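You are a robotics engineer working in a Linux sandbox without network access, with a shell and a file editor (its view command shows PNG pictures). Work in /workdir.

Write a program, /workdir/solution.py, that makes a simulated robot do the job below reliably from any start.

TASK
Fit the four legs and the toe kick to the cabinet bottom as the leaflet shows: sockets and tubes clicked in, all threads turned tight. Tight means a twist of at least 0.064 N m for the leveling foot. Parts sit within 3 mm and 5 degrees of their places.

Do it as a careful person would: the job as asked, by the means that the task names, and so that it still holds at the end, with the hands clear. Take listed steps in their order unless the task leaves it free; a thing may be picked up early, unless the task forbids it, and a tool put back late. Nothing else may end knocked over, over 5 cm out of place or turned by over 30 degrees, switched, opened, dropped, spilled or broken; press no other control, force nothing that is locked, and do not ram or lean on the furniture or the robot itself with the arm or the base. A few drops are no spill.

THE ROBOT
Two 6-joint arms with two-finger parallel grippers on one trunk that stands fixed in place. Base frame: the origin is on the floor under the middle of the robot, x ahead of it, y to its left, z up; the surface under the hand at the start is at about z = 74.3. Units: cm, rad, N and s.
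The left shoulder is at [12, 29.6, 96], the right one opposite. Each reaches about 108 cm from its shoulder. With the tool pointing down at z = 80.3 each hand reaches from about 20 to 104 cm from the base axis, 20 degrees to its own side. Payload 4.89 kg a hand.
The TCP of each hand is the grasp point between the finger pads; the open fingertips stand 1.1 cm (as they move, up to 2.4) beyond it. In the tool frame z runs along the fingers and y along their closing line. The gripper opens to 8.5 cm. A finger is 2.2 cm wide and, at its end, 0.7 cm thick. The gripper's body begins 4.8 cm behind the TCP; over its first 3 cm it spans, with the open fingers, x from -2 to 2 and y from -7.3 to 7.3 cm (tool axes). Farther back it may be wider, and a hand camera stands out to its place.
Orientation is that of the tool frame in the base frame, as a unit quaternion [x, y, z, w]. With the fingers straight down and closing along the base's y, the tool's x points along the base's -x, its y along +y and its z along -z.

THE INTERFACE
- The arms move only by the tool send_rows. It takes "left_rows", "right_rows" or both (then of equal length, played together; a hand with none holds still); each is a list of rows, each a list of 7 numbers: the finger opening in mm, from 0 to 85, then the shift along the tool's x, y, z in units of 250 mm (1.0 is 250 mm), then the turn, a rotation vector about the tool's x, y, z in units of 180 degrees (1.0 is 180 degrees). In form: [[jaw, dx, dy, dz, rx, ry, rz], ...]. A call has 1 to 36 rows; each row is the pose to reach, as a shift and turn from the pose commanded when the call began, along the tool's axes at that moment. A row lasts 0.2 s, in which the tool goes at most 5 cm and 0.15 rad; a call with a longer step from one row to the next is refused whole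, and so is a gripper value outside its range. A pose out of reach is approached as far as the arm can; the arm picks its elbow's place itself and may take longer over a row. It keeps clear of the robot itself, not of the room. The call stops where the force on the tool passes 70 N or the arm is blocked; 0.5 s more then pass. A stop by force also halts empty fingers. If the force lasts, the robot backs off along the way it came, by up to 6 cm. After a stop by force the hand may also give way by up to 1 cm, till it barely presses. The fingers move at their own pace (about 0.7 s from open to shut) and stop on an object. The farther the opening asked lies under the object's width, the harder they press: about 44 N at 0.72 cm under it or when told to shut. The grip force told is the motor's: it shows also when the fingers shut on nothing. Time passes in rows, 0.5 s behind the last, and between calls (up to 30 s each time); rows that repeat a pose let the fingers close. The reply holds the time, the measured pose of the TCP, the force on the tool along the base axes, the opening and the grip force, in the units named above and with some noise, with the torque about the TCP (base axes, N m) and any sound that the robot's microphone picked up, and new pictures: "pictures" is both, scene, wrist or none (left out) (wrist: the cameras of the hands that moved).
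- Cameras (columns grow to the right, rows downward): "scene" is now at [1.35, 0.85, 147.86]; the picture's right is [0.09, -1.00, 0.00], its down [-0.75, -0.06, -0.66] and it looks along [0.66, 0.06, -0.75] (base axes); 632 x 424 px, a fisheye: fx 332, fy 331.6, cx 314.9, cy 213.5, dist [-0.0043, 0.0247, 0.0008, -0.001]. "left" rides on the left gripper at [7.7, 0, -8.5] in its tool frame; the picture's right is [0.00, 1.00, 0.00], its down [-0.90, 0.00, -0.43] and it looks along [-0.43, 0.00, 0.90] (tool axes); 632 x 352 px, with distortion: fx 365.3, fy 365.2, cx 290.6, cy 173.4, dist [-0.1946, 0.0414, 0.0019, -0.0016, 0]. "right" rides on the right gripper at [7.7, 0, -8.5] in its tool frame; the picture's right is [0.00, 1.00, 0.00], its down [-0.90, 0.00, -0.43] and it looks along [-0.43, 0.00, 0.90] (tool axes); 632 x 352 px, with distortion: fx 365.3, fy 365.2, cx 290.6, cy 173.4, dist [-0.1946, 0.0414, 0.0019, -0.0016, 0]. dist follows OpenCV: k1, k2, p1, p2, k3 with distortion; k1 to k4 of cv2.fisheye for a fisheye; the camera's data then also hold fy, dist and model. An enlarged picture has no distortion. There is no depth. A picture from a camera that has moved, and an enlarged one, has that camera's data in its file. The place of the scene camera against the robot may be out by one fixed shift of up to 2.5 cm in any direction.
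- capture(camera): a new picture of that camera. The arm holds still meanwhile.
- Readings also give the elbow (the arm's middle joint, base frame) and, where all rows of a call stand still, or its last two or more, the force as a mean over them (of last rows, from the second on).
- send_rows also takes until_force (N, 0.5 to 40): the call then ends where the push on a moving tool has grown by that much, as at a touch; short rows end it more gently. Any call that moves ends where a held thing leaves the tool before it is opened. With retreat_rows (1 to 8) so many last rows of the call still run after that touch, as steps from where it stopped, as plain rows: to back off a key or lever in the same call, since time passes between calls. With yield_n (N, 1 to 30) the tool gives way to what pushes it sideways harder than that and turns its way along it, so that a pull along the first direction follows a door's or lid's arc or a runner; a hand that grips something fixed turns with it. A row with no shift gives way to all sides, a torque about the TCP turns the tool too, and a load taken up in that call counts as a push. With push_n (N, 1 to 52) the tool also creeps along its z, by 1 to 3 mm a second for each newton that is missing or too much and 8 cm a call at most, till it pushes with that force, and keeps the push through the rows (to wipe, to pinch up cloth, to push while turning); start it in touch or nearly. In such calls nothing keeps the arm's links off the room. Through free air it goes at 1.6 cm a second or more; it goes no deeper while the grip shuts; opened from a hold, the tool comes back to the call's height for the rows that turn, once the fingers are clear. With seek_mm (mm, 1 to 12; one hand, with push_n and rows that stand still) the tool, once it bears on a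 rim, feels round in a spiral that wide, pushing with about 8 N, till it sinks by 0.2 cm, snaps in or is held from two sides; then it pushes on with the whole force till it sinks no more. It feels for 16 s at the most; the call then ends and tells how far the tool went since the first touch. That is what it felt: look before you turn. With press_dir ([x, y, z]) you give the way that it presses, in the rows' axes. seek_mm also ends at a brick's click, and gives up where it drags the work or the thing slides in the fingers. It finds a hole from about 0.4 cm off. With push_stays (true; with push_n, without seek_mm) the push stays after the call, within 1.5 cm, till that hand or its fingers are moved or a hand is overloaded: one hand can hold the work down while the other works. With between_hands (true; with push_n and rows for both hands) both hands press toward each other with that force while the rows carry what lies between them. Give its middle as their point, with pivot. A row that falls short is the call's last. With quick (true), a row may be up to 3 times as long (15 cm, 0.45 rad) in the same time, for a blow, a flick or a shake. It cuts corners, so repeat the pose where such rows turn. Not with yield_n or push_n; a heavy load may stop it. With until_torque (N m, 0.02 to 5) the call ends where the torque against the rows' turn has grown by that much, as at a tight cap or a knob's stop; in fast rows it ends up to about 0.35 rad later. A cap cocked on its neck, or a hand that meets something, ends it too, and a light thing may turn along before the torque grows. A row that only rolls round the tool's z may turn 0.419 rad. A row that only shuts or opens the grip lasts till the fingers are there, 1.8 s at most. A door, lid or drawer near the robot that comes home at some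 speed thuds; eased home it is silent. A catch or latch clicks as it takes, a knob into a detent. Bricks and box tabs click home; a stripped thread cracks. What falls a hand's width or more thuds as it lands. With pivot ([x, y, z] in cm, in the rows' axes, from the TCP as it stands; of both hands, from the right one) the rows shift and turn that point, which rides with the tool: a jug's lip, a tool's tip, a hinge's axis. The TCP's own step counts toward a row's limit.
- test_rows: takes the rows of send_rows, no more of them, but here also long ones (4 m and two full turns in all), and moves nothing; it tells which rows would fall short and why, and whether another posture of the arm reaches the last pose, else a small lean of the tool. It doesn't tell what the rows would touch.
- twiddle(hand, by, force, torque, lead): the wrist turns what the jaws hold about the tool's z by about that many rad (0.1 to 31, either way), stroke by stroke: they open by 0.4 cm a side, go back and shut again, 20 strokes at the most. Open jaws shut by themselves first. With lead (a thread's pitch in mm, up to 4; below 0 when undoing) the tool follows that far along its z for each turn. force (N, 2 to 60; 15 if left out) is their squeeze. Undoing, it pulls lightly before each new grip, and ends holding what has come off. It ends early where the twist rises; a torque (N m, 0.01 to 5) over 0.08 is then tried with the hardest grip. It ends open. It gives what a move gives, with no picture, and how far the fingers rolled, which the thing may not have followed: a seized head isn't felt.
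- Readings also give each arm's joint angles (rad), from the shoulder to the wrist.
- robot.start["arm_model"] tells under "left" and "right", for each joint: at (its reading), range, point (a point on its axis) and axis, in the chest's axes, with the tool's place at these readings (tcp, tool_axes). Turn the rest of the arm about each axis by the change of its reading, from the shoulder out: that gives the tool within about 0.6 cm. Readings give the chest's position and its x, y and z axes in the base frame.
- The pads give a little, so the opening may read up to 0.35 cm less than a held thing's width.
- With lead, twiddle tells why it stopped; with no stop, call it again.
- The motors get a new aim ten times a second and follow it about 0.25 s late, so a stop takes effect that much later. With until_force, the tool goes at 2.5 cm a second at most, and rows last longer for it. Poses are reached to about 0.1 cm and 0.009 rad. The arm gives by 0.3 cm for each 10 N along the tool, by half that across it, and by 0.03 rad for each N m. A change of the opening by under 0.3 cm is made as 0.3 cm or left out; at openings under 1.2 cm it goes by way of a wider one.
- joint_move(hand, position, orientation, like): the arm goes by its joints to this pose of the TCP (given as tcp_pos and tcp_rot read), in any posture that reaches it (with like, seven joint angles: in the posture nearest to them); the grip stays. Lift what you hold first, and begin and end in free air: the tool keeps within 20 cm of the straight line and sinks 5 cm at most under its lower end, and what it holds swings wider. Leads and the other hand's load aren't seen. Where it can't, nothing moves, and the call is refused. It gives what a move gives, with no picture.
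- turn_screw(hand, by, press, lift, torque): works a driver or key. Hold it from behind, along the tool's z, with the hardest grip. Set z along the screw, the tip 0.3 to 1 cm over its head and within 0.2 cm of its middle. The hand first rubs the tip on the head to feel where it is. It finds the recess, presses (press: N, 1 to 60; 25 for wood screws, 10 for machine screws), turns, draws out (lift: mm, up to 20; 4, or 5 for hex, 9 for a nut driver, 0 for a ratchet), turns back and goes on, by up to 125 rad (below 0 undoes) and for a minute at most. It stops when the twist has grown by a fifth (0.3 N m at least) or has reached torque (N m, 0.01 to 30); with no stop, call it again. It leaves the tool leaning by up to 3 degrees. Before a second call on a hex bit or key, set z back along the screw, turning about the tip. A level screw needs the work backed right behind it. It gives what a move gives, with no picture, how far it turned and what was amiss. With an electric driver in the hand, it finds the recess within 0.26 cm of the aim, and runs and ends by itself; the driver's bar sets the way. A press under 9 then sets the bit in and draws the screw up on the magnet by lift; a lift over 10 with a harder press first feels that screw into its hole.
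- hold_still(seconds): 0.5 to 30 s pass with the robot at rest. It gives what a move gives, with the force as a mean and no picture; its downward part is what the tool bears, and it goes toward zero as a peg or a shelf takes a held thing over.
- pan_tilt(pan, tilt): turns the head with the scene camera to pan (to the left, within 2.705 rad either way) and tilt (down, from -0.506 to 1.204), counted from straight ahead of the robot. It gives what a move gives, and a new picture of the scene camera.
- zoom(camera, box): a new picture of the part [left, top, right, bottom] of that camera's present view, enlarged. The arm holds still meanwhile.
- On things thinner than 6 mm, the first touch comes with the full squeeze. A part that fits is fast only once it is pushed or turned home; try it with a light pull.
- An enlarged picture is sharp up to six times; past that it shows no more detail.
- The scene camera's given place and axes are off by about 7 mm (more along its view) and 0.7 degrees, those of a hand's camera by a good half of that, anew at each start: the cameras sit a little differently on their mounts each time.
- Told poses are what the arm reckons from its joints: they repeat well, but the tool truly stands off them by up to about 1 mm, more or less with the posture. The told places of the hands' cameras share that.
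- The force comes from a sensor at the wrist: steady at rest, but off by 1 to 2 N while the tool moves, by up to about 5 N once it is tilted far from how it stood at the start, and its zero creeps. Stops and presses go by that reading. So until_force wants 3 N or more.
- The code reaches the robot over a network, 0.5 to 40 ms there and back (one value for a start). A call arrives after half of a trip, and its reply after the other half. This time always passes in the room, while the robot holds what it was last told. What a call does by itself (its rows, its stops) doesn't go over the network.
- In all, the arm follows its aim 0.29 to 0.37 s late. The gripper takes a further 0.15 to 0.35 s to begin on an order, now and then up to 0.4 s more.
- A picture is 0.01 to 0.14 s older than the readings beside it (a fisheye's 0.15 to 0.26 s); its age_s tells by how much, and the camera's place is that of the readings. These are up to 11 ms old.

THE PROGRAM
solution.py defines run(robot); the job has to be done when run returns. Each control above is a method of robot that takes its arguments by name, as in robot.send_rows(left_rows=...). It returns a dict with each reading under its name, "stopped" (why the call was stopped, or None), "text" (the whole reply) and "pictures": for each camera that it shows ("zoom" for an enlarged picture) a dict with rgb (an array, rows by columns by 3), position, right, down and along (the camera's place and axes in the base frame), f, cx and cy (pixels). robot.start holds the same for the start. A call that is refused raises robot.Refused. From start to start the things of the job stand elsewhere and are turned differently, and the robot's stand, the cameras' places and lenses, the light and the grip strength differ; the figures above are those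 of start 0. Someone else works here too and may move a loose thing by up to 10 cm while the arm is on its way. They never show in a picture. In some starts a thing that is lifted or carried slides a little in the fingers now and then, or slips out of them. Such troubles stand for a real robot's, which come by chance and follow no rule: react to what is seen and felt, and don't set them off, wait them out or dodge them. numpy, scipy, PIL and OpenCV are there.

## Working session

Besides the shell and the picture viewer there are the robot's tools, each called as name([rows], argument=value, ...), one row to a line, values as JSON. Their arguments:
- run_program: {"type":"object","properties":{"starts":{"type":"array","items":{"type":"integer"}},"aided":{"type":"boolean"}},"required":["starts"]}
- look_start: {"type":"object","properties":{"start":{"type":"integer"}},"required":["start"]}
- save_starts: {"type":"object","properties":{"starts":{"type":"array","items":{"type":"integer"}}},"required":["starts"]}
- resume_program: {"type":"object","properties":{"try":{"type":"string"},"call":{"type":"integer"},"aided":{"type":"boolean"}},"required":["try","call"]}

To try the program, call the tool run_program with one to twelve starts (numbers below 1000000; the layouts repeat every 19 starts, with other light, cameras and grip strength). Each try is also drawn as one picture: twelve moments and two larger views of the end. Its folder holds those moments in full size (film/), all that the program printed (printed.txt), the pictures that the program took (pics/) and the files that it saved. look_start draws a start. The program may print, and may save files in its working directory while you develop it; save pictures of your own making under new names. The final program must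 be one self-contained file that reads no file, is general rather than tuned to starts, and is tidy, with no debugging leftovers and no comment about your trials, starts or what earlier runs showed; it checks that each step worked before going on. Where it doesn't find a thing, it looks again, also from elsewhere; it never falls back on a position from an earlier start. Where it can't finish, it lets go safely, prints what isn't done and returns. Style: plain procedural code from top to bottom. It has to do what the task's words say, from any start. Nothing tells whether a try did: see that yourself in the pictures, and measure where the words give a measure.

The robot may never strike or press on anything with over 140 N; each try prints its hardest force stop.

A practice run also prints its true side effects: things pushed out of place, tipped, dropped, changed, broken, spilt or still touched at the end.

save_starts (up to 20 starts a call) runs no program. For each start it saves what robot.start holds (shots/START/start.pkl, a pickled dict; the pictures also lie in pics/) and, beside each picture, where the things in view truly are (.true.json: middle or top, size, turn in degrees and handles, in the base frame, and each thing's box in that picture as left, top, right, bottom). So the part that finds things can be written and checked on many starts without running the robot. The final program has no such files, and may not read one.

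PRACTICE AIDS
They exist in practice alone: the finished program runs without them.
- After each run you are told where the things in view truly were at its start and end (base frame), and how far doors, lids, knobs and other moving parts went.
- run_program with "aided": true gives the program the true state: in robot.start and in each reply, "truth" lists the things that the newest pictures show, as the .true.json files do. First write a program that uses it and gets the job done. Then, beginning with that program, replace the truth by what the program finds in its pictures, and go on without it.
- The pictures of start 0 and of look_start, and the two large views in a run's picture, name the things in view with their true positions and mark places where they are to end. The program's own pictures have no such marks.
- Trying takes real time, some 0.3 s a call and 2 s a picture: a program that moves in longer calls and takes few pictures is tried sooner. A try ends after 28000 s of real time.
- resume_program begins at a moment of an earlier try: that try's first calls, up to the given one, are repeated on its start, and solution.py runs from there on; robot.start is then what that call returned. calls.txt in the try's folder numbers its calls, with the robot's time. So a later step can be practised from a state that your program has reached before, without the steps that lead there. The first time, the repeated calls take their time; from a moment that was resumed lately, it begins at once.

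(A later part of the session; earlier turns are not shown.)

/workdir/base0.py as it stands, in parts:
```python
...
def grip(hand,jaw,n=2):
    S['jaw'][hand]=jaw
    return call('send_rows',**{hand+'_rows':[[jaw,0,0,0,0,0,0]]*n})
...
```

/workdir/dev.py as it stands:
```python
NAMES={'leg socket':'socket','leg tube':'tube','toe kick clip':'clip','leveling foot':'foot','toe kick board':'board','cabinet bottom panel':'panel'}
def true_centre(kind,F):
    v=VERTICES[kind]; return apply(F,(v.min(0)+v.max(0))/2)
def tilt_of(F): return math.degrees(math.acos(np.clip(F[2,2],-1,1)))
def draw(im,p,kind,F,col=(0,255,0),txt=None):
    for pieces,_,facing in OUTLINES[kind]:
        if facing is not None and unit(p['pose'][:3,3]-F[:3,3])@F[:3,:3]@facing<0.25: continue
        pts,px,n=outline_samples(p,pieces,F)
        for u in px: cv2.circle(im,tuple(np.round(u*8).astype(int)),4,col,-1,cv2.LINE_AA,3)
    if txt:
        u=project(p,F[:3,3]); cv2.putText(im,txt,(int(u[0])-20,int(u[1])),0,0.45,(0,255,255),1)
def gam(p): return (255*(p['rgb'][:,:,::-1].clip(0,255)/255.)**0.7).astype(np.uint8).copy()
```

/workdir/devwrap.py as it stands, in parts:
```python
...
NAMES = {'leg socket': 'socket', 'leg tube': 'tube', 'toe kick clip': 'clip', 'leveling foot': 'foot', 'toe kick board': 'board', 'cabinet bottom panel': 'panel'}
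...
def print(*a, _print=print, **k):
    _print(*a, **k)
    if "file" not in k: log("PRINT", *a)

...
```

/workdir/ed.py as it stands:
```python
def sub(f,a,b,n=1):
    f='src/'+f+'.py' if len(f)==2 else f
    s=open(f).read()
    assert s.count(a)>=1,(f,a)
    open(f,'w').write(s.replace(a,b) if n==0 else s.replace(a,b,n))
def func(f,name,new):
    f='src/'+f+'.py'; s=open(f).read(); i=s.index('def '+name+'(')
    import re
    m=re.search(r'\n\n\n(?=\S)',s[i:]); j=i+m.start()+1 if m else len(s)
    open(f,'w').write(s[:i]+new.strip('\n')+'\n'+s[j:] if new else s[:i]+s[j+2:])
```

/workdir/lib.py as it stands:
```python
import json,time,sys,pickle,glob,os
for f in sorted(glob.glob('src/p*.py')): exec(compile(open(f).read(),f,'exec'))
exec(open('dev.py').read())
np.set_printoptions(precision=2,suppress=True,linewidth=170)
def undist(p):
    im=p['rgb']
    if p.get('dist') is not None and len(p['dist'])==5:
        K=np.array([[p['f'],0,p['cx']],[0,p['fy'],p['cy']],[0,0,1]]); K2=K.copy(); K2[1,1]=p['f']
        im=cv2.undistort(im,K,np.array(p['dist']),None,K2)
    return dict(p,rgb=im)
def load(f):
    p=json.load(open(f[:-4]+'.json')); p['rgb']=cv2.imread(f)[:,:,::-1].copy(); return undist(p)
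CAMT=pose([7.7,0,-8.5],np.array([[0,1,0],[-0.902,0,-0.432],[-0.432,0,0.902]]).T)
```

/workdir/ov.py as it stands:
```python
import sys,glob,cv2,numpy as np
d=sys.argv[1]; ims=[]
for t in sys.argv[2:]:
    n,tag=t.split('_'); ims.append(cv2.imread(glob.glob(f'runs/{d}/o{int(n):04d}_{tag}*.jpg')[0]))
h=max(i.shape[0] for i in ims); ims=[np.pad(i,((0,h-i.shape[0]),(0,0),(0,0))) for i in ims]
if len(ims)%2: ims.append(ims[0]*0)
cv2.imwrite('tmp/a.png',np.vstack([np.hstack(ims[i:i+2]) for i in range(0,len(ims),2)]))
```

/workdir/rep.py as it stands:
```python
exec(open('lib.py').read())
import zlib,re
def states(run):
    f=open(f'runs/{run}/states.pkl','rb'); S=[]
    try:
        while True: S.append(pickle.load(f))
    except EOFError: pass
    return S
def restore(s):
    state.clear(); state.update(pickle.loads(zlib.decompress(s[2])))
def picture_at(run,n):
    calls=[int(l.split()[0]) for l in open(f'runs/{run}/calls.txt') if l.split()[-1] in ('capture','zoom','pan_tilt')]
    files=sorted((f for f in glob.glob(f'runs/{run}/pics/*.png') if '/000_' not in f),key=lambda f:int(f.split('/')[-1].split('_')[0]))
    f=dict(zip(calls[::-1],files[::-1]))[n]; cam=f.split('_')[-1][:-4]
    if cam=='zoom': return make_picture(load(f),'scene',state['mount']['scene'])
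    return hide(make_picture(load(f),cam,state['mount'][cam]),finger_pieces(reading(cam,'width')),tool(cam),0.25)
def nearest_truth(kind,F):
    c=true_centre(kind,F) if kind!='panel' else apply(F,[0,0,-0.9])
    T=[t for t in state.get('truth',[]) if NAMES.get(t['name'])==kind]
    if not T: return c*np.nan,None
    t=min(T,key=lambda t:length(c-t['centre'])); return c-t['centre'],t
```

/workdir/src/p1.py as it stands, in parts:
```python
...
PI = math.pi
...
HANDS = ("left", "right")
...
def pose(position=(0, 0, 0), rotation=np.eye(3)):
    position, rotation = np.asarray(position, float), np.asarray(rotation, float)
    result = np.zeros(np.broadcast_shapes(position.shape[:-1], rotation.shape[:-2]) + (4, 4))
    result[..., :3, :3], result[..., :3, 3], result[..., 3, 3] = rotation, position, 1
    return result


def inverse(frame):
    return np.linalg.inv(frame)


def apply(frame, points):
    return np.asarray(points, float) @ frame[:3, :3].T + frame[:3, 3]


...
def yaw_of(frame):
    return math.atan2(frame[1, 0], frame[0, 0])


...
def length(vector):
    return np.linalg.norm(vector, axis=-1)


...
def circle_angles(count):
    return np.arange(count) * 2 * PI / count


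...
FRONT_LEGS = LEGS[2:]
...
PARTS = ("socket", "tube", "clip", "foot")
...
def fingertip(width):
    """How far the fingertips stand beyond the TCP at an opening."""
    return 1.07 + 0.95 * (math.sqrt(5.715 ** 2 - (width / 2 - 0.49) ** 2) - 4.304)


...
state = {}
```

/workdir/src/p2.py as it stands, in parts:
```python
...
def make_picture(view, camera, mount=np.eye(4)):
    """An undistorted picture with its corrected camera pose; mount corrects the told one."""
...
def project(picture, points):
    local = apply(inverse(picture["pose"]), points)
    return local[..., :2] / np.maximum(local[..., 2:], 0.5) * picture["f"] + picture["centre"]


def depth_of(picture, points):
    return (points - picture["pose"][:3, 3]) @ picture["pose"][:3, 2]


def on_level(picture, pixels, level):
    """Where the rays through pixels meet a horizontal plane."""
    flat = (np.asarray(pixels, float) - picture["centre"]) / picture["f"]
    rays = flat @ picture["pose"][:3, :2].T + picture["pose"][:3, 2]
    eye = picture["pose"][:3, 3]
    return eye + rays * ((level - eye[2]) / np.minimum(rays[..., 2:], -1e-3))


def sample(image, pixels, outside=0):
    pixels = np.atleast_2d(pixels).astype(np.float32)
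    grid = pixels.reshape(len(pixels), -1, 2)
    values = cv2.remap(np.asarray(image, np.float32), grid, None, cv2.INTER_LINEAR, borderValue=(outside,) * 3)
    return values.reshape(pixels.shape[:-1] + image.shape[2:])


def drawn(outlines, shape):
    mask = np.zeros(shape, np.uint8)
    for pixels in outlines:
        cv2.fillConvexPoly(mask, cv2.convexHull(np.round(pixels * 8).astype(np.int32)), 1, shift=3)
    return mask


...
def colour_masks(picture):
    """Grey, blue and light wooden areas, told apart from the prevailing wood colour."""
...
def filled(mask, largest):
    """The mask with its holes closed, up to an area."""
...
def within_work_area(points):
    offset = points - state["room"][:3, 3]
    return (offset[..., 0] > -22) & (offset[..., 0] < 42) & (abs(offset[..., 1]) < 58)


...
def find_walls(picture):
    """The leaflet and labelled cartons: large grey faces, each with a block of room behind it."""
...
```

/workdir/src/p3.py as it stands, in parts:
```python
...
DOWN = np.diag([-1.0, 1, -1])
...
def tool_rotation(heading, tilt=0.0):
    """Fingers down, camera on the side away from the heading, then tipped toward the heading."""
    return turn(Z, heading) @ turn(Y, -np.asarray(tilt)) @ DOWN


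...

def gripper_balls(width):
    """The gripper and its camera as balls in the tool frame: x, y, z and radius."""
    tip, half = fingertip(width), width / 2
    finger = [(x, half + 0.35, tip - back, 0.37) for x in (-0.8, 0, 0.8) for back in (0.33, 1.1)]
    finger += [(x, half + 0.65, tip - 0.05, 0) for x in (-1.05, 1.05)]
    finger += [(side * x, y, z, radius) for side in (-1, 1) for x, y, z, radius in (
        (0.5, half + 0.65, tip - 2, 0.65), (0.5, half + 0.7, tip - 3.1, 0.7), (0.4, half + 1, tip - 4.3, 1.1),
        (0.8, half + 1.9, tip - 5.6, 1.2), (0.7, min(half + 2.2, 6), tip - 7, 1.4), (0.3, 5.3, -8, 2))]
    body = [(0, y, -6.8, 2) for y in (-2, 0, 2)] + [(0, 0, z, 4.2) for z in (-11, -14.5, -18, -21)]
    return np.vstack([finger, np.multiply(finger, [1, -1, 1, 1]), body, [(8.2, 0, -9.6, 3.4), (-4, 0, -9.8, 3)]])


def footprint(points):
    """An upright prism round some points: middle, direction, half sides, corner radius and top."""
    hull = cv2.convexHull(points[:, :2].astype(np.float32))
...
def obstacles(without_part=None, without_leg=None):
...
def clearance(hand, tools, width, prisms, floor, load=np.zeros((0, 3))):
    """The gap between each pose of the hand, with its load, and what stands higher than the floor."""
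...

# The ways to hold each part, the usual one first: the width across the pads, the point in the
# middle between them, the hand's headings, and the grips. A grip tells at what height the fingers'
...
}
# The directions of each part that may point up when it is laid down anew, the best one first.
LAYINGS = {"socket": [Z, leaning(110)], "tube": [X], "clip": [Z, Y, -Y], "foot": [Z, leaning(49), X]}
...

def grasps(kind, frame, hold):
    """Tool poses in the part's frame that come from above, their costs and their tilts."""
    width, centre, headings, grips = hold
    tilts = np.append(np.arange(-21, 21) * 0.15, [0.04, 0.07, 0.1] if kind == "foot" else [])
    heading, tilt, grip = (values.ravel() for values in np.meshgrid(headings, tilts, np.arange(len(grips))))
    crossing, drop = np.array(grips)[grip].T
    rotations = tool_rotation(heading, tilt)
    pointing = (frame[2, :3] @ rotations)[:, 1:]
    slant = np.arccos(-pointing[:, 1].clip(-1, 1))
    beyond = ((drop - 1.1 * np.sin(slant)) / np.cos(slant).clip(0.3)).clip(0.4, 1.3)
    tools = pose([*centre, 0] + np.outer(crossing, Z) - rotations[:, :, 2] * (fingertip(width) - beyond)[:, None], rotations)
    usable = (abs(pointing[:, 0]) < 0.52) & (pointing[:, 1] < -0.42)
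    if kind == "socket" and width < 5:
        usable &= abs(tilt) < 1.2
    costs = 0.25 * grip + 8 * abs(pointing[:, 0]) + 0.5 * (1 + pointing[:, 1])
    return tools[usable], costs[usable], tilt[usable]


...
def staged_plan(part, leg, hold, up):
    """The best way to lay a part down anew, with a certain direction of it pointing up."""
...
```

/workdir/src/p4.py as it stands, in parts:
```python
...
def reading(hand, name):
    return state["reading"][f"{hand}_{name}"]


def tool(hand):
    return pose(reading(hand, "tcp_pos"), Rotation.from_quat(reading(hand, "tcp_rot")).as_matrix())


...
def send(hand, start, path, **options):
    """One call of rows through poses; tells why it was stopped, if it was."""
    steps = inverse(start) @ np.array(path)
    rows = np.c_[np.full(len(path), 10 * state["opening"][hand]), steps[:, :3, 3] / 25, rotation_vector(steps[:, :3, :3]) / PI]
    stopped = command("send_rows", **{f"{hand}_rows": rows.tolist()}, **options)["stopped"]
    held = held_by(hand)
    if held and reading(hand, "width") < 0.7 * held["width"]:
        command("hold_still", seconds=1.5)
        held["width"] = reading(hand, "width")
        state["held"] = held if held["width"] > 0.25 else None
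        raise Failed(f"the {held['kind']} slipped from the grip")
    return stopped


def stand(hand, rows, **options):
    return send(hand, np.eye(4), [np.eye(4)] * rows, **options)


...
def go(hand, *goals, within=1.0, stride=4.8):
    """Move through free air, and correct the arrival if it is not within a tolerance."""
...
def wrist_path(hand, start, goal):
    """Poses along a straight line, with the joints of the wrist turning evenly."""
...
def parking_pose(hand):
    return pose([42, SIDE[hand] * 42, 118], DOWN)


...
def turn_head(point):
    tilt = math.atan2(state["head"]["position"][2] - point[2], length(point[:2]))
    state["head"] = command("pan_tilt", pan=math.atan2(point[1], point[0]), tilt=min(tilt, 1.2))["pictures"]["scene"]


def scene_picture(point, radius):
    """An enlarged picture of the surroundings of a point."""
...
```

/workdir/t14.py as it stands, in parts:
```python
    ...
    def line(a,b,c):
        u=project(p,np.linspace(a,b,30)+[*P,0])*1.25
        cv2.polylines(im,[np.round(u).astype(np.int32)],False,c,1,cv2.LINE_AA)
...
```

```bash
cd /workdir && python3 ov.py 016_start10 237_parts 245_parts && cp tmp/a.png tmp/b.png && python3 ov.py 016_start12 224_parts 232_parts && python3 - <<'E'
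import cv2,numpy as np
cv2.imwrite('tmp/a.png',np.vstack([cv2.imread('tmp/b.png'),cv2.imread('tmp/a.png')]))
E
cat > t20.py <<'E'
exec(open('rep.py').read())
for run in ('016_start10','016_start12'):
    S=states(run); s=[x for x in S if x[1]=='install'][-1]; restore(s)
    print(run,s[0],'panel',state['panel'][:3,3],'board',state['board'][:3,3],yaw_of(state['board']),[ (p['kind'],apply(inverse(state['board']),p['pose'][:3,3]),round(math.degrees(yaw_of(p['pose']))),round(tilt_of(p['pose']))) for p in state['loose']])
    print([w[:, :].min(0).round(1).tolist()+w.max(0).round(1).tolist() for w in state['walls']])
E
python3 t20.py
```

```text
016_start10 278 panel [81.27 -3.9  76.08] board [ 90.76 -36.24  74.49] -0.00021554328792903116 [('clip', array([ 5.85,  0.1 , -0.5 ]), 97, 0), ('foot', array([-21.01,  -6.37,  -0.5 ]), 0, 0), ('foot', array([-18.07, -19.72,  -0.5 ]), -4, 0), ('foot', array([-5.64, 11.32, -0.5 ]), -1, 0), ('foot', array([12.71,  8.04, -0.5 ]), 0, 0)]
[[113.5, 26.9, 74.0, 133.6, 52.4, 85.8], [105.6, -21.7, 74.0, 123.9, 22.5, 107.0]]
016_start12 265 panel [81.53  1.07 76.1 ] board [ 90.9  -31.42  74.45] 0.00047792336326179304 [('clip', array([ 7.12,  8.88, -0.5 ]), -66, 0), ('foot', array([-24.83,   2.96,   0.05]), 15, 49), ('foot', array([ -8.65, -20.33,  -0.5 ]), 0, 0), ('foot', array([-29.34,  18.18,  -0.5 ]), 0, 0), ('foot', array([-10.06,   9.45,   0.05]), -150, 49)]
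[[113.3, 31.5, 74.0, 134.4, 57.9, 85.9], [106.4, -14.6, 74.0, 124.4, 29.3, 107.4]]
```

View /workdir/tmp/a.png

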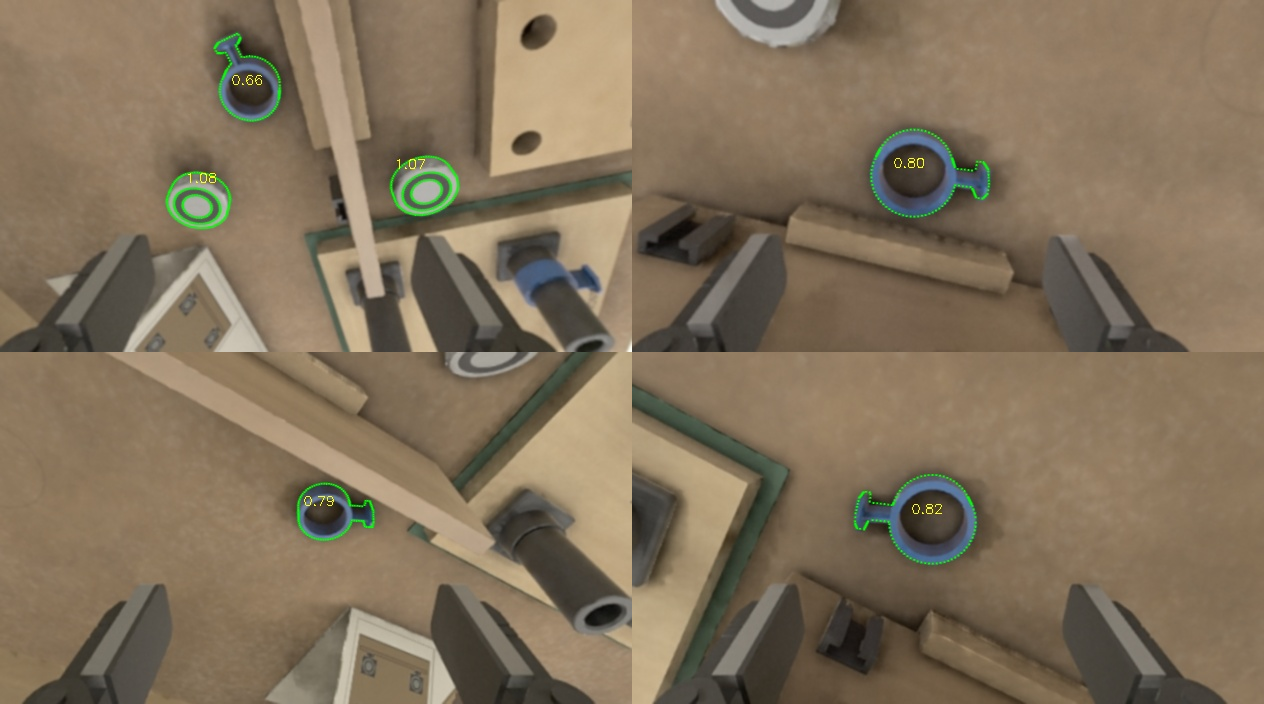

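```bash
cd /workdir && cat build.py; cat ed.py; cat e7.py | head -30; cat x1.py | head -20
```

```text
import sys,glob,pickle,base64
src=''.join(open(f).read() for f in sorted(glob.glob('src/p*.py')))
if sys.argv[1]!='final':
    src+=open('devwrap.py').read()
if sys.argv[1]=='resume':
    f=open(glob.glob('runs/'+sys.argv[2]+'/states.pkl')[0],'rb'); S=[]
    try:
        while True: S.append(pickle.load(f))
    except EOFError: pass
    s=[s for s in S if s[0]<=int(sys.argv[3]) and s[1]==(sys.argv[4] if len(sys.argv)>4 else 'install')][-1]
    print('resume at call',s[0],s[1])
    src=src.replace('RESUME = None','RESUME = %r'%base64.b64encode(s[2]).decode())
if len(sys.argv)>5 or sys.argv[1]=='extra': src+=open(sys.argv[-1]).read()
open('solution.py','w').write(src)
compile(src,'solution.py','exec')
def sub(f,a,b,n=1):
    f='src/'+f+'.py' if len(f)==2 else f
    s=open(f).read()
    assert s.count(a)>=1,(f,a)
    open(f,'w').write(s.replace(a,b) if n==0 else s.replace(a,b,n))
def func(f,name,new):
    f='src/'+f+'.py'; s=open(f).read(); i=s.index('def '+name+'(')
    import re
    m=re.search(r'\n\n\n(?=\S)',s[i:]); j=i+m.start()+1 if m else len(s)
    open(f,'w').write(s[:i]+new.strip('\n')+'\n'+s[j:] if new else s[:i]+s[j+2:])
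def run(robot):
    begin(robot)
    log=[]
    def keep(tag,r):
        log.append((tag,{k:v for k,v in r.items()},tcp('left'),tcp('right')))
    P=np.array(truth('cabinet bottom panel')[0]['centre'])+[1,0,0.9]
    park={'left':pose([42,42,118],tool_rot(0,0.)),'right':pose([42,-42,118],tool_rot(0,0))}
    move('right',park['right'],step=4.8); move('left',park['left'],step=4.8)
    r=call('pan_tilt',pan=math.atan2(P[1],P[0]),tilt=0.8); keep('scene',r)
    p=r['pictures']['scene']
    def pix(X):
        q=np.array([p['right'],p['down'],p['along']])@(np.array(X)-p['position']); rr=math.hypot(q[0],q[1]); th=math.atan2(rr,q[2])
        return np.array([p['cx'],p['cy']])+p['f']*th*q[:2]/rr
    for dy,s in ((0,60),(35,100),(-35,100)):
        u=pix(P+[3 if dy else 0,dy,0]); keep('zoom',call('zoom',camera='scene',box=[u[0]-s,u[1]-s,u[0]+s,u[1]+s]))
    T0=list(S['truth'])+[t for l in log for t in l[1]['truth']]
    for h in ('left','right'):
        b=math.atan2(P[1]-BASE[h][1],P[0]-6)
        for yaw,tilt in ((-1.2,0),(0,0.3),(1.2,0)):
            for back in range(0,30,2):
                G=view_pose(P-back*np.array([math.cos(b),math.sin(b),0]),33,b+yaw,tilt)
                q=joints(h,G)
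                if q is not None and q[3]>0.3: break
            travel(h,G); keep('cal'+h,call('capture',camera=h)); print(h,back)
        for name in (['leg socket','leg tube'] if h=='left' else ['toe kick clip','leveling foot','toe kick board']):
            L=[t for t in T0 if t['name']==name]
            L.sort(key=lambda t:-t['tilt'])
            c=np.array(L[0]['centre']); b=math.atan2(c[1]-BASE[h][1],c[0]-6)
            for tilt in np.arange(0,0.9,0.1):
                R=tool_rot(b,tilt); G=pose(c-R[:,2]*15,R); q=joints(h,G)

def fit_board():
    state["held"]=None; state["parked"]={"left":True,"right":True}; state["opening"]={"left":8.5,"right":8.5}
    state["fitted"]["foot",LEGS[3]]=pose([*LEGS[3],7.45]); state["loose"]=[]
    for leg in FRONT_LEGS:
        log("clip", measure_clip("right", leg))
    hand = take_board()
    grasp = inverse(state["held"]["pose"])
    travel(hand, board_seat(3.9, 3) @ grasp, stride=3)
    def height(): return (tool(hand)@state["held"]["pose"])[2,3]-state["panel"][2,3]
    def tell(tag):
        command("capture",camera=hand)
        T={n:[t for t in DEV["truth"] if NAMES.get(t["name"])==n] for n in ("board","panel")}
        log(tag,"height %.2f"%height(), [(t["centre"],t["yaw"],t["tilt"]) for n in T for t in T[n]])
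    for dx,dy,da in ((0.12,0,0),(-0.12,0,0),(0,0.45,0),(0.25,0,0),(-0.25,0,0),(0,0,0.02),(0.15,-0.3,-0.015)):
        off=pose([dx,dy,0],turn(Z,da)); log("=====",dx,dy,da)
        go(hand, board_seat(3.9) @ off @ grasp, within=0.05, stride=0.6)
        move(hand, board_seat(-0.3) @ off @ grasp, stride=0.2, until_force=6); tell("down")
        if height()>0.4:
            stand(hand,3,push_n=8,seek_mm=3); tell("seek")
```

```bash
cd /workdir && cat > x2.py <<'E'

def run(robot):
    state.update(robot=robot, reading=robot.start, snapped=False, held=None, opening={h: 8.5 for h in HANDS}, parked={h: True for h in HANDS},
                 mount={c: np.eye(4) for c in HANDS + ("scene",)}, table=74.0, room=pose([70,0,76]), fitted={})
    state["head"]=robot.start["pictures"]["scene"]
    go("left", parking_pose("left"), within=3)
    hand="right"
    P=np.array([62,-5,112.])
    go(hand, pose(P, DOWN))
    turn_head(P+10*Z)
    out=[]
    for heading,opening in ((0,8.5),(0,5),(0,0),(0.7,0),(1.5,0),(1.5,5),(-1.65,5),(-1.65,8.5)):
        state["opening"][hand]=opening
        g=pose(P,tool_rotation(heading))
        go(hand,*wrist_path(hand,tool(hand),g),g,within=0.1); stand(hand,5)
        pic=scene_picture(P+10*Z,17)
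        out.append((pic,tool(hand),reading(hand,"width")))
    pickle.dump(out,open("grip.pkl","wb"))
E
python3 build.py extra x2.py
```

```text
(no output)
```

run_program(starts=[0])

```text
start 0: the program ran to its end; ended at 43 s after 30 calls; force stops 0; side effects: none; picture: runs/017_start0/film.png
truly, at the start (base frame, cm): toe kick clip middle [56.7, -41.0, 75.2], turned 98.0 degrees; toe kick clip middle [93.8, -28.0, 75.2], turned -83.0 degrees; toe kick board middle [81.4, -31.5, 79.5], turned -90.0 degrees; leg socket middle [53.0, 26.5, 75.8], turned 173.0 degrees; leg tube middle [87.4, 52.4, 75.7], turned 60.0 degrees; leveling foot middle [52.0, -19.3, 75.7], turned -60.0 degrees; leg socket middle [63.6, 42.7, 75.8], turned 107.0 degrees; leg tube middle [62.2, 25.8, 75.7], turned 54.0 degrees; leveling foot middle [68.9, -47.4, 75.7], turned -60.0 degrees; leg socket middle [72.1, 27.9, 75.8], turned -110.0 degrees; leg tube middle [84.8, 29.0, 75.7], turned 165.0 degrees; leveling foot middle [67.6, -22.4, 76.7], turned -90.0 degrees; leg socket middle [74.6, 42.2, 75.8], turned -69.0 degrees; leg tube middle [89.1, 38.1, 75.7], turned 80.0 degrees; leveling foot middle [72.9, -31.9, 75.7], turned -35.0 degrees; cabinet bottom panel middle [71.5, 1.0, 75.2], turned -90.0 degrees
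truly, at the end (base frame, cm): toe kick clip middle [56.7, -41.0, 75.2], turned 98.0 degrees; toe kick clip middle [93.8, -28.0, 75.2], turned -83.0 degrees; toe kick board middle [81.4, -31.5, 79.5], turned -90.0 degrees; leg socket middle [53.0, 26.5, 75.8], turned 173.0 degrees; leg tube middle [87.4, 52.4, 75.7], turned 60.0 degrees; leveling foot middle [52.0, -19.3, 75.7], turned -60.0 degrees; leg socket middle [63.6, 42.7, 75.8], turned 107.0 degrees; leg tube middle [62.2, 25.8, 75.7], turned 54.0 degrees; leveling foot middle [68.9, -47.4, 75.7], turned -60.0 degrees; leg socket middle [72.1, 27.9, 75.8], turned -110.0 degrees; leg tube middle [84.8, 29.0, 75.7], turned 165.0 degrees; leveling foot middle [67.6, -22.4, 76.7], turned -90.0 degrees; leg socket middle [74.6, 42.2, 75.8], turned -69.0 degrees; leg tube middle [89.1, 38.1, 75.7], turned 80.0 degrees; leveling foot middle [72.9, -31.9, 75.7], turned -35.0 degrees; cabinet bottom panel middle [71.5, 1.0, 75.2], turned -90.0 degrees
```

```bash
cd /workdir && cat > t21.py <<'E'
exec(open('lib.py').read())
out=pickle.load(open('runs/017_start0/grip.pkl','rb'))
ims=[]
for k in [int(a) for a in sys.argv[1:]]:
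    pic,T,w=out[k]; im=gam(pic)
    for x,y,z,r in gripper_balls(w):
        c=apply(T,[x,y,z]); u=project(pic,c); 
        cv2.circle(im,tuple(np.round(u*8).astype(int)),int(8*r*pic['f']/depth_of(pic,c)),(0,255,0),1,cv2.LINE_AA,3)
    ims.append(im)
cv2.imwrite('tmp/a.png',np.vstack([np.hstack(ims[i:i+2]) for i in range(0,len(ims),2)]))
E
python3 t21.py 1 2 4 7
```

```text
(no output)
```

View /workdir/tmp/a.png

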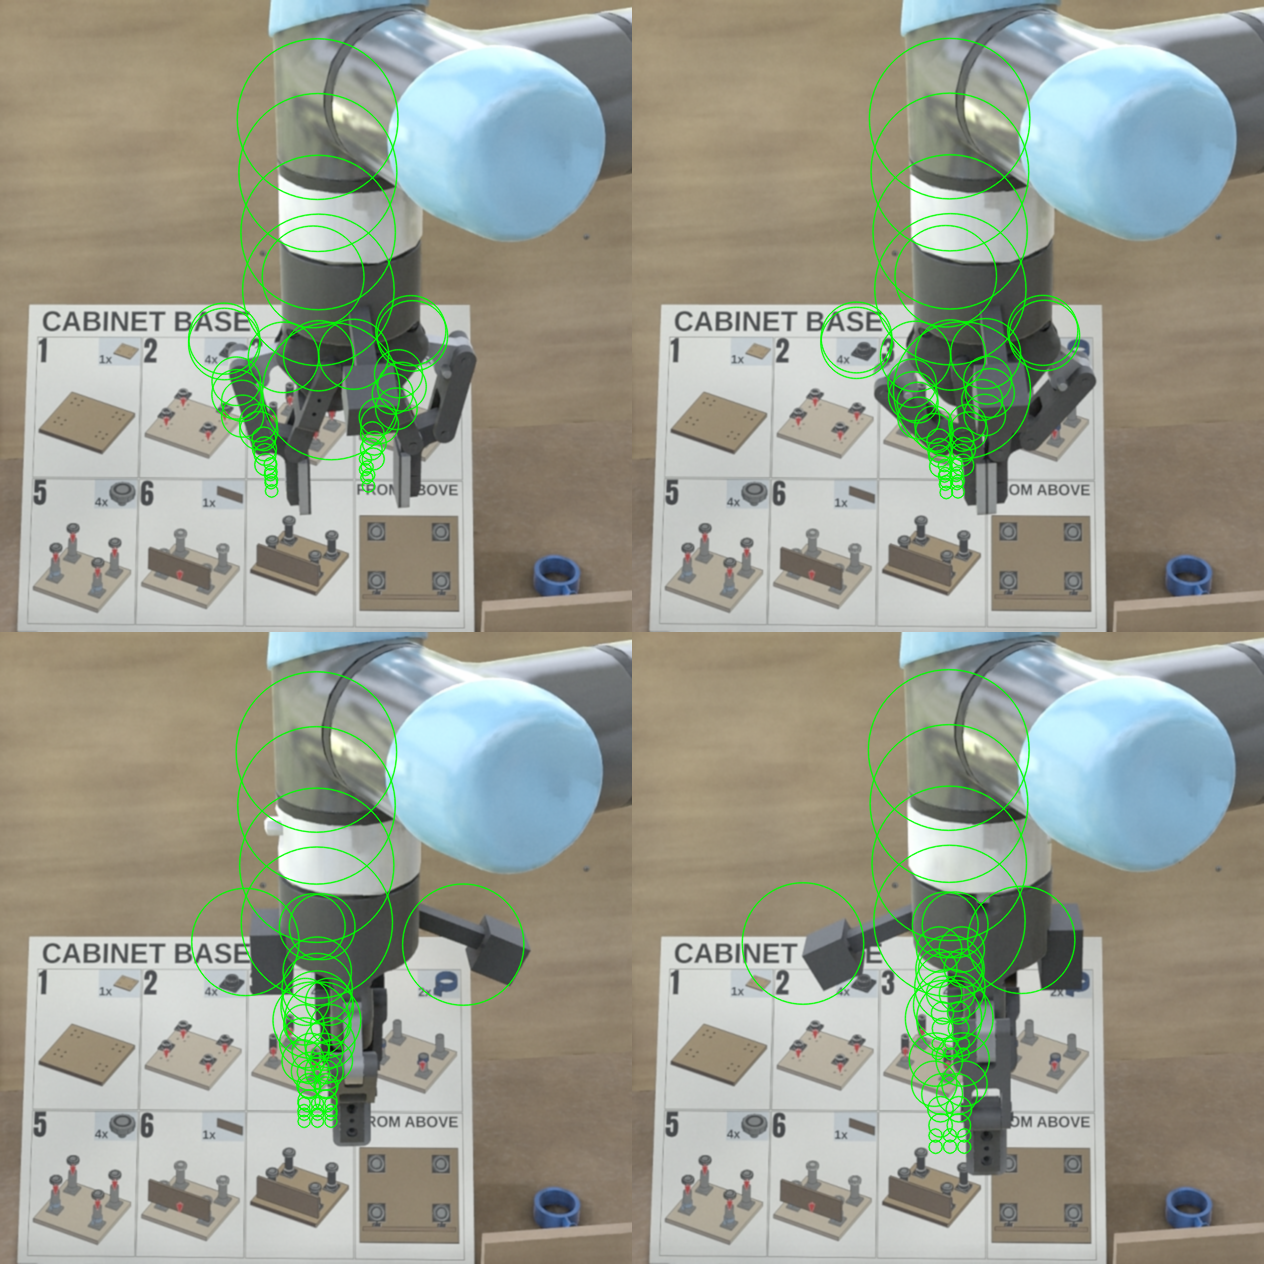

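```bash
cd /workdir && cat > t21.py <<'E'
exec(open('lib.py').read())
out=pickle.load(open('runs/017_start0/grip.pkl','rb'))
# camera offset from the closed fingertips
pic,T,w=out[2]; tip=apply(T,[1.1,0,fingertip(0)]); u=project(pic,tip); d=depth_of(pic,tip)
off=(u-[987-632,514])*d/pic['f']; print(off)
def grid(k,axis,planeoff=0):
    pic,T,w=out[k]; pic=dict(pic,pose=pic['pose']@pose([off[0],off[1],0]))
    s=24; a,z=np.meshgrid(np.arange(-12*s,12*s)/s,np.arange(-20*s,4*s)/s)
    P=np.stack([a,planeoff+0*a,z] if axis=='x' else [planeoff+0*a,a,z],-1)
    im=(255*(sample(pic['rgb'],project(pic,apply(T,P)))[:,:,::-1]/255)**0.6).astype(np.uint8).copy()
    for v in range(-12,12,2): cv2.line(im,((v+12)*s,0),((v+12)*s,24*s),(0,200,200),1); cv2.putText(im,str(v),((v+12)*s+2,12),0,0.4,(0,0,255),1)
    for v in range(-20,4,2): cv2.line(im,(0,(v+20)*s),(24*s,(v+20)*s),(0,200,200),1); cv2.putText(im,str(v),(2,(v+20)*s-2),0,0.4,(0,0,255),1)
    print(k,apply(inverse(T),pic['pose'][:3,3]),w)
    return im
ims=[grid(4,'x'),grid(7,'x'),grid(1,'y'),grid(2,'y')]
cv2.imwrite('tmp/a.png',np.vstack([np.hstack(ims[i:i+2]) for i in range(0,len(ims),2)]))
E
python3 t21.py
```

```text
[-2.06 -0.86]
4 [ -1.86  58.14 -41.84] 0.0
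7 [  1.61 -58.09 -41.8 ] 8.5
1 [ 57.62   6.42 -41.95] 5.03
2 [ 57.77   5.97 -41.96] 0.0
```

View /workdir/tmp/a.png

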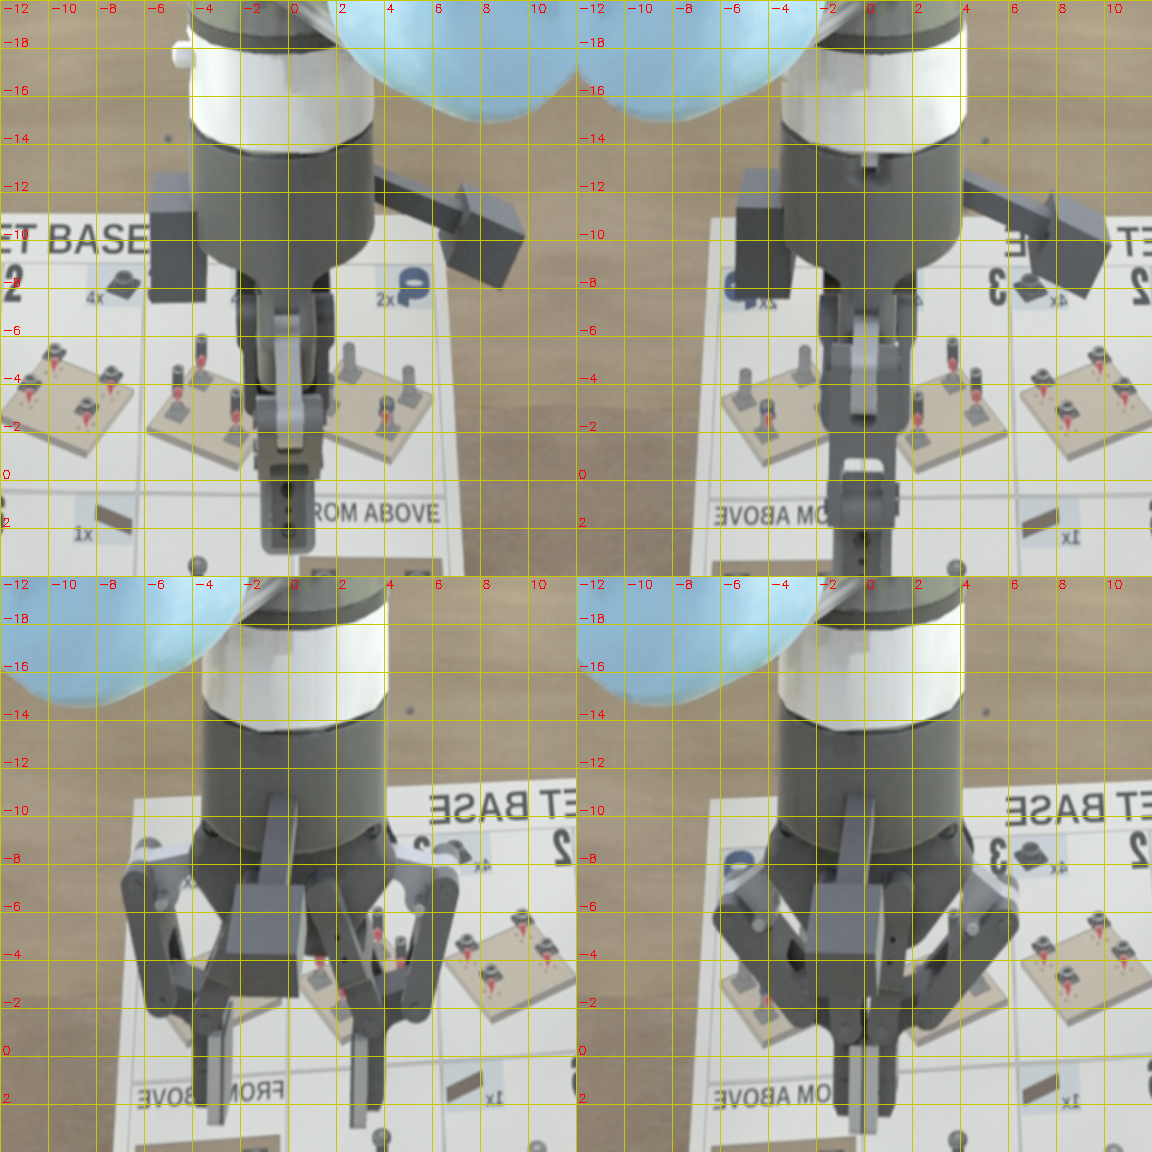

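save_starts(starts=[23,29,31])

```text
shots/23: start.pkl, pics/000_scene.true.json, pics/000_right.true.json, pics/000_left.true.json
shots/29: start.pkl, pics/000_scene.true.json, pics/000_right.true.json, pics/000_left.true.json
shots/31: start.pkl, pics/000_scene.true.json, pics/000_right.true.json, pics/000_left.true.json
```

```bash
cd /workdir && python3 - <<'E'
import json,glob
def layout(k):
    T={}
    for f in glob.glob(f'shots/{k}/pics/*.true.json'):
        for t in json.load(open(f))['things']: T[t['name'],tuple(t['centre'])]=t
    return sorted((t['name'][:12],t['centre'],t['yaw'],t['tilt']) for t in T.values())
for a,b in ((4,23),(10,29),(12,31)):
    print(a,b)
    for x,y in list(zip(layout(a),layout(b)))[::3]: print('  ',x,y)
E
```

```text
4 23
   ('cabinet bott', [76.5, 16.0, 75.2], -90.0, 0) ('cabinet bott', [76.5, 16.0, 75.2], -90.0, 0)
   ('leg socket', [85.5, 44.4, 75.8], 4.0, 0) ('leg socket', [85.5, 44.4, 75.8], 4.0, 0)
   ('leg tube', [70.3, 59.5, 75.7], 11.0, 90) ('leg tube', [70.3, 59.5, 75.7], 11.0, 90)
   ('leveling foo', [58.4, -21.9, 75.7], 18.0, 0) ('leveling foo', [58.4, -21.9, 75.7], 18.0, 0)
   ('leveling foo', [78.9, -7.8, 76.5], 87.0, 90) ('leveling foo', [78.9, -7.8, 76.5], 87.0, 90)
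   ('toe kick cli', [79.7, -18.9, 75.2], 47.0, 0) ('toe kick cli', [79.7, -18.9, 75.2], 47.0, 0)
10 29
   ('cabinet bott', [81.5, -4.0, 75.2], -90.0, 0) ('cabinet bott', [81.5, -4.0, 75.2], -90.0, 0)
   ('leg socket', [75.3, 39.8, 75.8], 172.0, 0) ('leg socket', [75.3, 39.8, 75.8], 172.0, 0)
   ('leg tube', [81.1, 14.2, 75.7], -13.0, 90) ('leg tube', [81.1, 14.2, 75.7], -13.0, 90)
   ('leveling foo', [69.8, -42.8, 75.7], 88.0, 0) ('leveling foo', [69.8, -42.8, 75.7], 88.0, 0)
   ('leveling foo', [103.6, -28.4, 75.7], 159.0, 0) ('leveling foo', [103.6, -28.4, 75.7], 159.0, 0)
12 31
   ('cabinet bott', [81.5, 1.0, 75.2], -90.0, 0) ('cabinet bott', [81.5, 1.0, 75.2], -90.0, 0)
   ('leg socket', [79.8, 48.8, 75.8], -58.0, 0) ('leg socket', [79.8, 48.8, 75.8], -58.0, 0)
   ('leg tube', [85.3, 25.5, 75.7], -32.0, 90) ('leg tube', [85.3, 25.5, 75.7], -32.0, 90)
   ('leveling foo', [61.5, -13.3, 75.7], -126.0, 0) ('leveling foo', [61.5, -13.3, 75.7], -126.0, 0)
   ('leveling foo', [82.2, -51.8, 75.7], 175.0, 0) ('leveling foo', [82.2, -51.8, 75.7], 175.0, 0)
```

```bash
cd /workdir && python3 - <<'E'
from ed import *
func('p3','gripper_balls','''
def gripper_balls(width):
    """The gripper and its camera as balls in the tool frame: x, y, z and radius."""
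    tip, half = fingertip(width), width / 2
    finger = [(x, half + 0.35, tip - back, 0.37) for x in (-0.8, 0, 0.8) for back in (0.33, 1.1)]
    finger += [(side * x, y, z, radius) for side in (-1, 1) for x, y, z, radius in (
        (1.05, half + 0.65, tip - 0.05, 0), (0.5, half + 0.65, tip - 2, 0.65), (0.5, half + 0.7, tip - 3.1, 0.7),
        (0.4, half + 1, tip - 4.3, 1.1), (0.9, half / 2 + 1.3, tip - 6.5, 1.2))]
    finger += list(np.linspace((0, half + 2.3, tip - 5, 0.9), (0, min(5.7 + half / 4, 6.4), -6.3 - 0.6 * half, 1.1), 4))
    finger += [(0, 2, -6.8, 2), (0, 3.5, -8.6, 2), (-5.4, 1.1, -8.2, 0.3)]
    body = [(0, 0, z, 4.1) for z in (-11.5, -14.5, -18, -21)]
    body += [(0, 0, -6.8, 2), (8.3, 0, -9.7, 2.2), (5.2, 0, -11.3, 1.2), (-4.3, 0, -9.4, 1.5), (-4.3, 0, -11.2, 1.5)]
    return np.vstack([finger, np.multiply(finger, [1, -1, 1, 1]), body])
''')
s=open('src/p3.py').read()
i=s.index('# The ways to hold each part'); j=s.index('# The directions of each part that may point up')
s=s[:i]+'''def spans(headings, x=0.0, aside=0.0):
    """For each heading of the hand, that heading and the point of a part midway between the pads."""
    return [(heading, x - aside * math.sin(heading), aside * math.cos(heading)) for heading in headings]


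# The ways to hold each part, the usual one first: the width across the pads, the spans, the hand's
# greatest tilt against the part's axis, and the grips. A grip tells at what height the fingers'
# middle line crosses the span's point and how far below it the fingertips may come.
ROUND = circle_angles(24)
HOLDS = {
    "socket": [(4.0, spans(ROUND), 1.2, [(3.0, 1.25)]), (5.4, spans(circle_angles(4)), PI, [(1.25, 1.2)])],
    "tube": [(3.4, spans(circle_angles(48)), PI, [(5.6, 1.6), (4.4, 1.6), (7.0, 1.6), (5.6, 0.5), (3.2, 0.5), (7.4, 0.5)])],
    "clip": [(4.3, spans(ROUND[abs(np.sin(ROUND)) < 0.72]), PI, [(1.4, 1.25)]),
             (0.8, spans(ROUND[np.sin(ROUND) < 0.6], aside=1.75) + spans(ROUND[np.sin(ROUND) > -0.6], aside=-1.75), 0.46,
              [(1.4, 1.1), (1.6, 0.8)]),
             (5.9, spans((-PI / 2, PI / 2), -0.8), PI, [(1.4, 1.25)]), (1.6, spans((0, PI), -3.6), PI, [(1.3, 1.15)])],
    "foot": [(5.05, spans(ROUND), PI, [(2.75, 1.4), (3.0, 0.9)])],
}
'''+s[j:]
open('src/p3.py','w').write(s)
func('p3','grasps','''
def grasps(kind, frame, hold):
    """Tool poses in the part's frame that come from above, their costs and their tilts."""
    width, places, greatest_tilt, grips = hold
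    tilts = np.append(np.arange(-21, 21) * 0.15, [0.04, 0.07, 0.1] if kind == "foot" else [])
    place, tilt, grip = (values.ravel() for values in np.meshgrid(np.arange(len(places)), tilts, np.arange(len(grips))))
    (heading, x, y), (crossing, drop) = np.array(places)[place].T, np.array(grips)[grip].T
    rotations = tool_rotation(heading, tilt)
    pointing = (frame[2, :3] @ rotations)[:, 1:]
    slant = np.arccos(-pointing[:, 1].clip(-1, 1))
    beyond = ((drop - 1.1 * np.sin(slant)) / np.cos(slant).clip(0.3)).clip(0.4, 1.3)
    tools = pose(np.c_[x, y, crossing] - rotations[:, :, 2] * (fingertip(width) - beyond)[:, None], rotations)
    usable = (abs(pointing[:, 0]) < 0.52) & (pointing[:, 1] < -0.42) & (abs(tilt) < greatest_tilt + 0.01)
    costs = 0.25 * grip + 8 * abs(pointing[:, 0]) + 0.5 * (1 + pointing[:, 1])
    return tools[usable], costs[usable], tilt[usable]
''')
sub('p4','< 0.7 * held["width"]:','< 0.7 * held["width"] - 0.2:')
E
python3 t21.py >/dev/null
cat > t20.py <<'E'
exec(open('rep.py').read())
for run in ('016_start10','016_start12'):
    S=states(run); s=[x for x in S if x[1]=='install'][-1]; restore(s)
    part=[p for p in state['loose'] if p['kind']=='clip'][0]
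    for hold in HOLDS['clip']:
        t0=time.time(); pl=staged_plan(part,FRONT_LEGS[1],hold,Z)
        if 'grasp' in pl:
            G=part['pose']@pl['grasp']
            print(run,hold[0],pl['cost'],pl['hand'],G[:3,3],G[:3,2],G[:3,0],pl['opening'],clearance(pl['hand'],G[None],pl['opening'],obstacles(part),74),'%.1fs'%(time.time()-t0))
        else: print(run,hold[0],'none')
E
python3 t20.py
python3 - <<'E'
exec(open('/workdir/t19.py').read().split("if __name__")[0])
rows=[]
for k in range(19):
    T=layout(k); P0=np.array([t for t in T if NAMES.get(t['name'])=='panel'][0]['centre'])
    C=[(NAMES[t['name']],np.array(t['centre'])[:2]-P0[:2],t['tilt']) for t in T if NAMES.get(t['name']) in PARTS]
    for a in C: rows.append((a[0],*a[1],a[2],min(length(a[1]-b[1]) for b in C if b is not a),P0[0]+a[1][0]))
    print(k,P0[:2],len(C),end='; ')
print()
for kind in PARTS:
    R=np.array([r[1:] for r in rows if r[0]==kind]); print(kind,len(R),R.min(0),R.max(0),np.unique(R[:,2],return_counts=True))
    print('   behind board',[tuple(r[:2].round(0).astype(int).tolist()) for r in R if r[0]>9.4 and r[1]<0])
    print('   far left',[tuple(r[:2].round(0).astype(int).tolist()) for r in R if r[0]>20 and r[1]>0])
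E
```

```text
016_start10 4.3 none
016_start10 0.8 4.610716679877952 right [ 96.63 -34.37  76.84] [ 0.15 -0.02 -0.99] [-0.98  0.13 -0.15] 2.4000000000000004 [0.98] 0.3s
016_start10 5.9 4.927473716991946 right [ 96.6  -36.95  76.17] [ 0.15  0.02 -0.99] [-0.98 -0.13 -0.15] 7.5 [0.56] 0.2s
016_start10 1.6 none
016_start12 4.3 7.36675700491562 right [ 97.69 -22.4   76.5 ] [ 0.27 -0.11 -0.96] [-0.89  0.35 -0.3 ] 5.9 [0.16] 0.2s
016_start12 0.8 4.975878455803838 right [ 97.73 -24.35  77.38] [ 0.29  0.04 -0.96] [-0.94 -0.14 -0.3 ] 2.4000000000000004 [0.76] 0.3s
016_start12 5.9 none
016_start12 1.6 none
0 [71.5  1. ] 14; 1 [71.5 11. ] 14; 2 [61.5  6. ] 14; 3 [66.5 16. ] 14; 4 [76.5 16. ] 14; 5 [66.5 11. ] 14; 6 [76.5  1. ] 13; 7 [81.5  1. ] 14; 8 [76.5 16. ] 14; 9 [81.5 16. ] 14; 10 [81.5 -4. ] 13; 11 [66.5 11. ] 13; 12 [81.5  1. ] 14; 13 [61.5 16. ] 14; 14 [66.5  6. ] 14; 15 [66.5  6. ] 14; 16 [71.5 16. ] 14; 17 [71.5  1. ] 12; 18 [66.5 11. ] 14; 
socket 76 [-18.5  12.2   0.    7.   47.9] [ 32.1   53.4    0.    17.59 108.6 ] (array([0.]), array([76]))
   behind board []
   far left [(22, 36), (32, 24), (22, 23), (23, 31), (20, 48)]
tube 76 [-19.7   -0.7   90.     6.41  45.4 ] [ 24.2   51.6   90.    22.75 105.6 ] (array([90.]), array([76]))
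   behind board [(20, -1)]
   far left [(22, 37), (23, 22), (24, 40), (24, 37), (23, 37), (24, 34)]
clip 34 [-19.2 -53.1   0.    7.9  42.3] [ 22.3  -22.8    0.    21.26  97.7 ] (array([0.]), array([34]))
   behind board [(22, -29), (10, -53), (16, -23), (16, -25)]
   far left []
foot 75 [-20.   -53.5    0.     7.66  43.  ] [ 22.1  -14.2   90.    22.64 103.6 ] (array([ 0., 49., 50., 90.]), array([58,  8,  7,  2]))
   behind board [(19, -27), (19, -28), (21, -33), (20, -38), (17, -23), (19, -23), (22, -24), (17, -36), (21, -26), (21, -15), (17, -30)]
   far left []
```

```bash
cd /workdir && cat > t22.py <<'E'
exec(open('rep.py').read())
for run in sorted(os.listdir('runs')):
    if not os.path.exists(f'runs/{run}/states.pkl') or run<'015': continue
    S=states(run)
    if not S: continue
    restore(S[0])
    f=sorted(glob.glob(f'runs/{run}/pics/*zoom.png'))[2]
    picture=make_picture(load(f),'scene',state['mount']['scene'])
    scale = picture["f"] / depth_of(picture, state["panel"][:3, 3] + 25 * X)
    M=colour_masks(picture)
    faces = filled(M["grey"], 150 * scale ** 2).astype(np.uint8)
    faces = cv2.morphologyEx(faces, cv2.MORPH_OPEN, np.ones((int(3 * scale), int(11 * scale))))
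    s=''
    for c in cv2.findContours(faces, cv2.RETR_EXTERNAL, cv2.CHAIN_APPROX_SIMPLE)[0]:
        m=drawn([c[:,0]],faces.shape)>0
        g=on_level(picture,c[c[:,0,1].argmax(),0],74)-state['panel'][:3,3]
        if within_work_area(g+state['panel'][:3,3]-8*X): s+=' %s light%s'%(g[:2].round(),np.percentile(M['light'][m],[50,80]))
    print(run,s,[ (w[[0,4]].mean(0)-state['panel'][:3,3])[:2].round().tolist() for w in find_walls(picture)])
E
python3 t22.py
```

```text
Traceback (most recent call last):
  File "/workdir/t22.py", line 17, in <module>
    if within_work_area(g+state['panel'][:3,3]-8*X): s+=' %s light%s'%(g[:2].round(),np.percentile(M['light'][m],[50,80]))
       ~~~~~~~~~~~~~~~~^^^^^^^^^^^^^^^^^^^^^^^^^^^^
  File "src/p2.py", line 251, in within_work_area
    offset = points - state["room"][:3, 3]
                      ~~~~~^^^^^^^^
KeyError: 'room'
```

```bash
cd /workdir && sed -i 's/    restore(S\[0\])/    restore(S[0]); state["room"]=state["panel"]/' t22.py && python3 t22.py
```

```text
015_start1  [33. 47.] light[1.33 1.58] [ 27. -15.] light[1.77 1.94] [[32.0, 43.0], [28.0, -7.0]]
015_start12  [33. 53.] light[1.43 1.67] [24. 27.] light[1.79 1.99] [[32.0, 43.0], [25.0, 6.0]]
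015_start7  [33. 53.] light[1.41 1.68] [20. -7.] light[1.86 2.02] [[32.0, 43.0], [22.0, -4.0]]
015_start9  [33. 48.] light[1.39 1.6 ] [21. -9.] light[1.79 1.94] [[32.0, 43.0], [22.0, 1.0]]
016_start10  [34. 53.] light[1.44 1.64] [24. 25.] light[1.81 1.99] [[32.0, 44.0], [24.0, 4.0]]
016_start12  [34. 53.] light[1.41 1.67] [25. 27.] light[1.8 2. ] [[33.0, 43.0], [25.0, 6.0]]
016_start17  [-2. 52.] light[0.79 0.9 ] [34. 53.] light[1.38 1.64] [ 24. -11.] light[1.8  1.99] [[33.0, 43.0], [27.0, -1.0]]
016_start3  [33. 51.] light[1.44 1.66] [ 25. -17.] light[1.85 2.04] [[33.0, 43.0], [26.0, -1.0]]
016_start4  [ 6. 30.] light[0.55 0.73] [32. 48.] light[1.46 1.69] [ 25. -10.] light[1.86 2.04] [[6.0, 25.0], [32.0, 43.0], [26.0, 5.0]]
016_start7  [33. 53.] light[1.43 1.67] [20. -7.] light[1.86 2.02] [[32.0, 43.0], [22.0, -4.0]]
```

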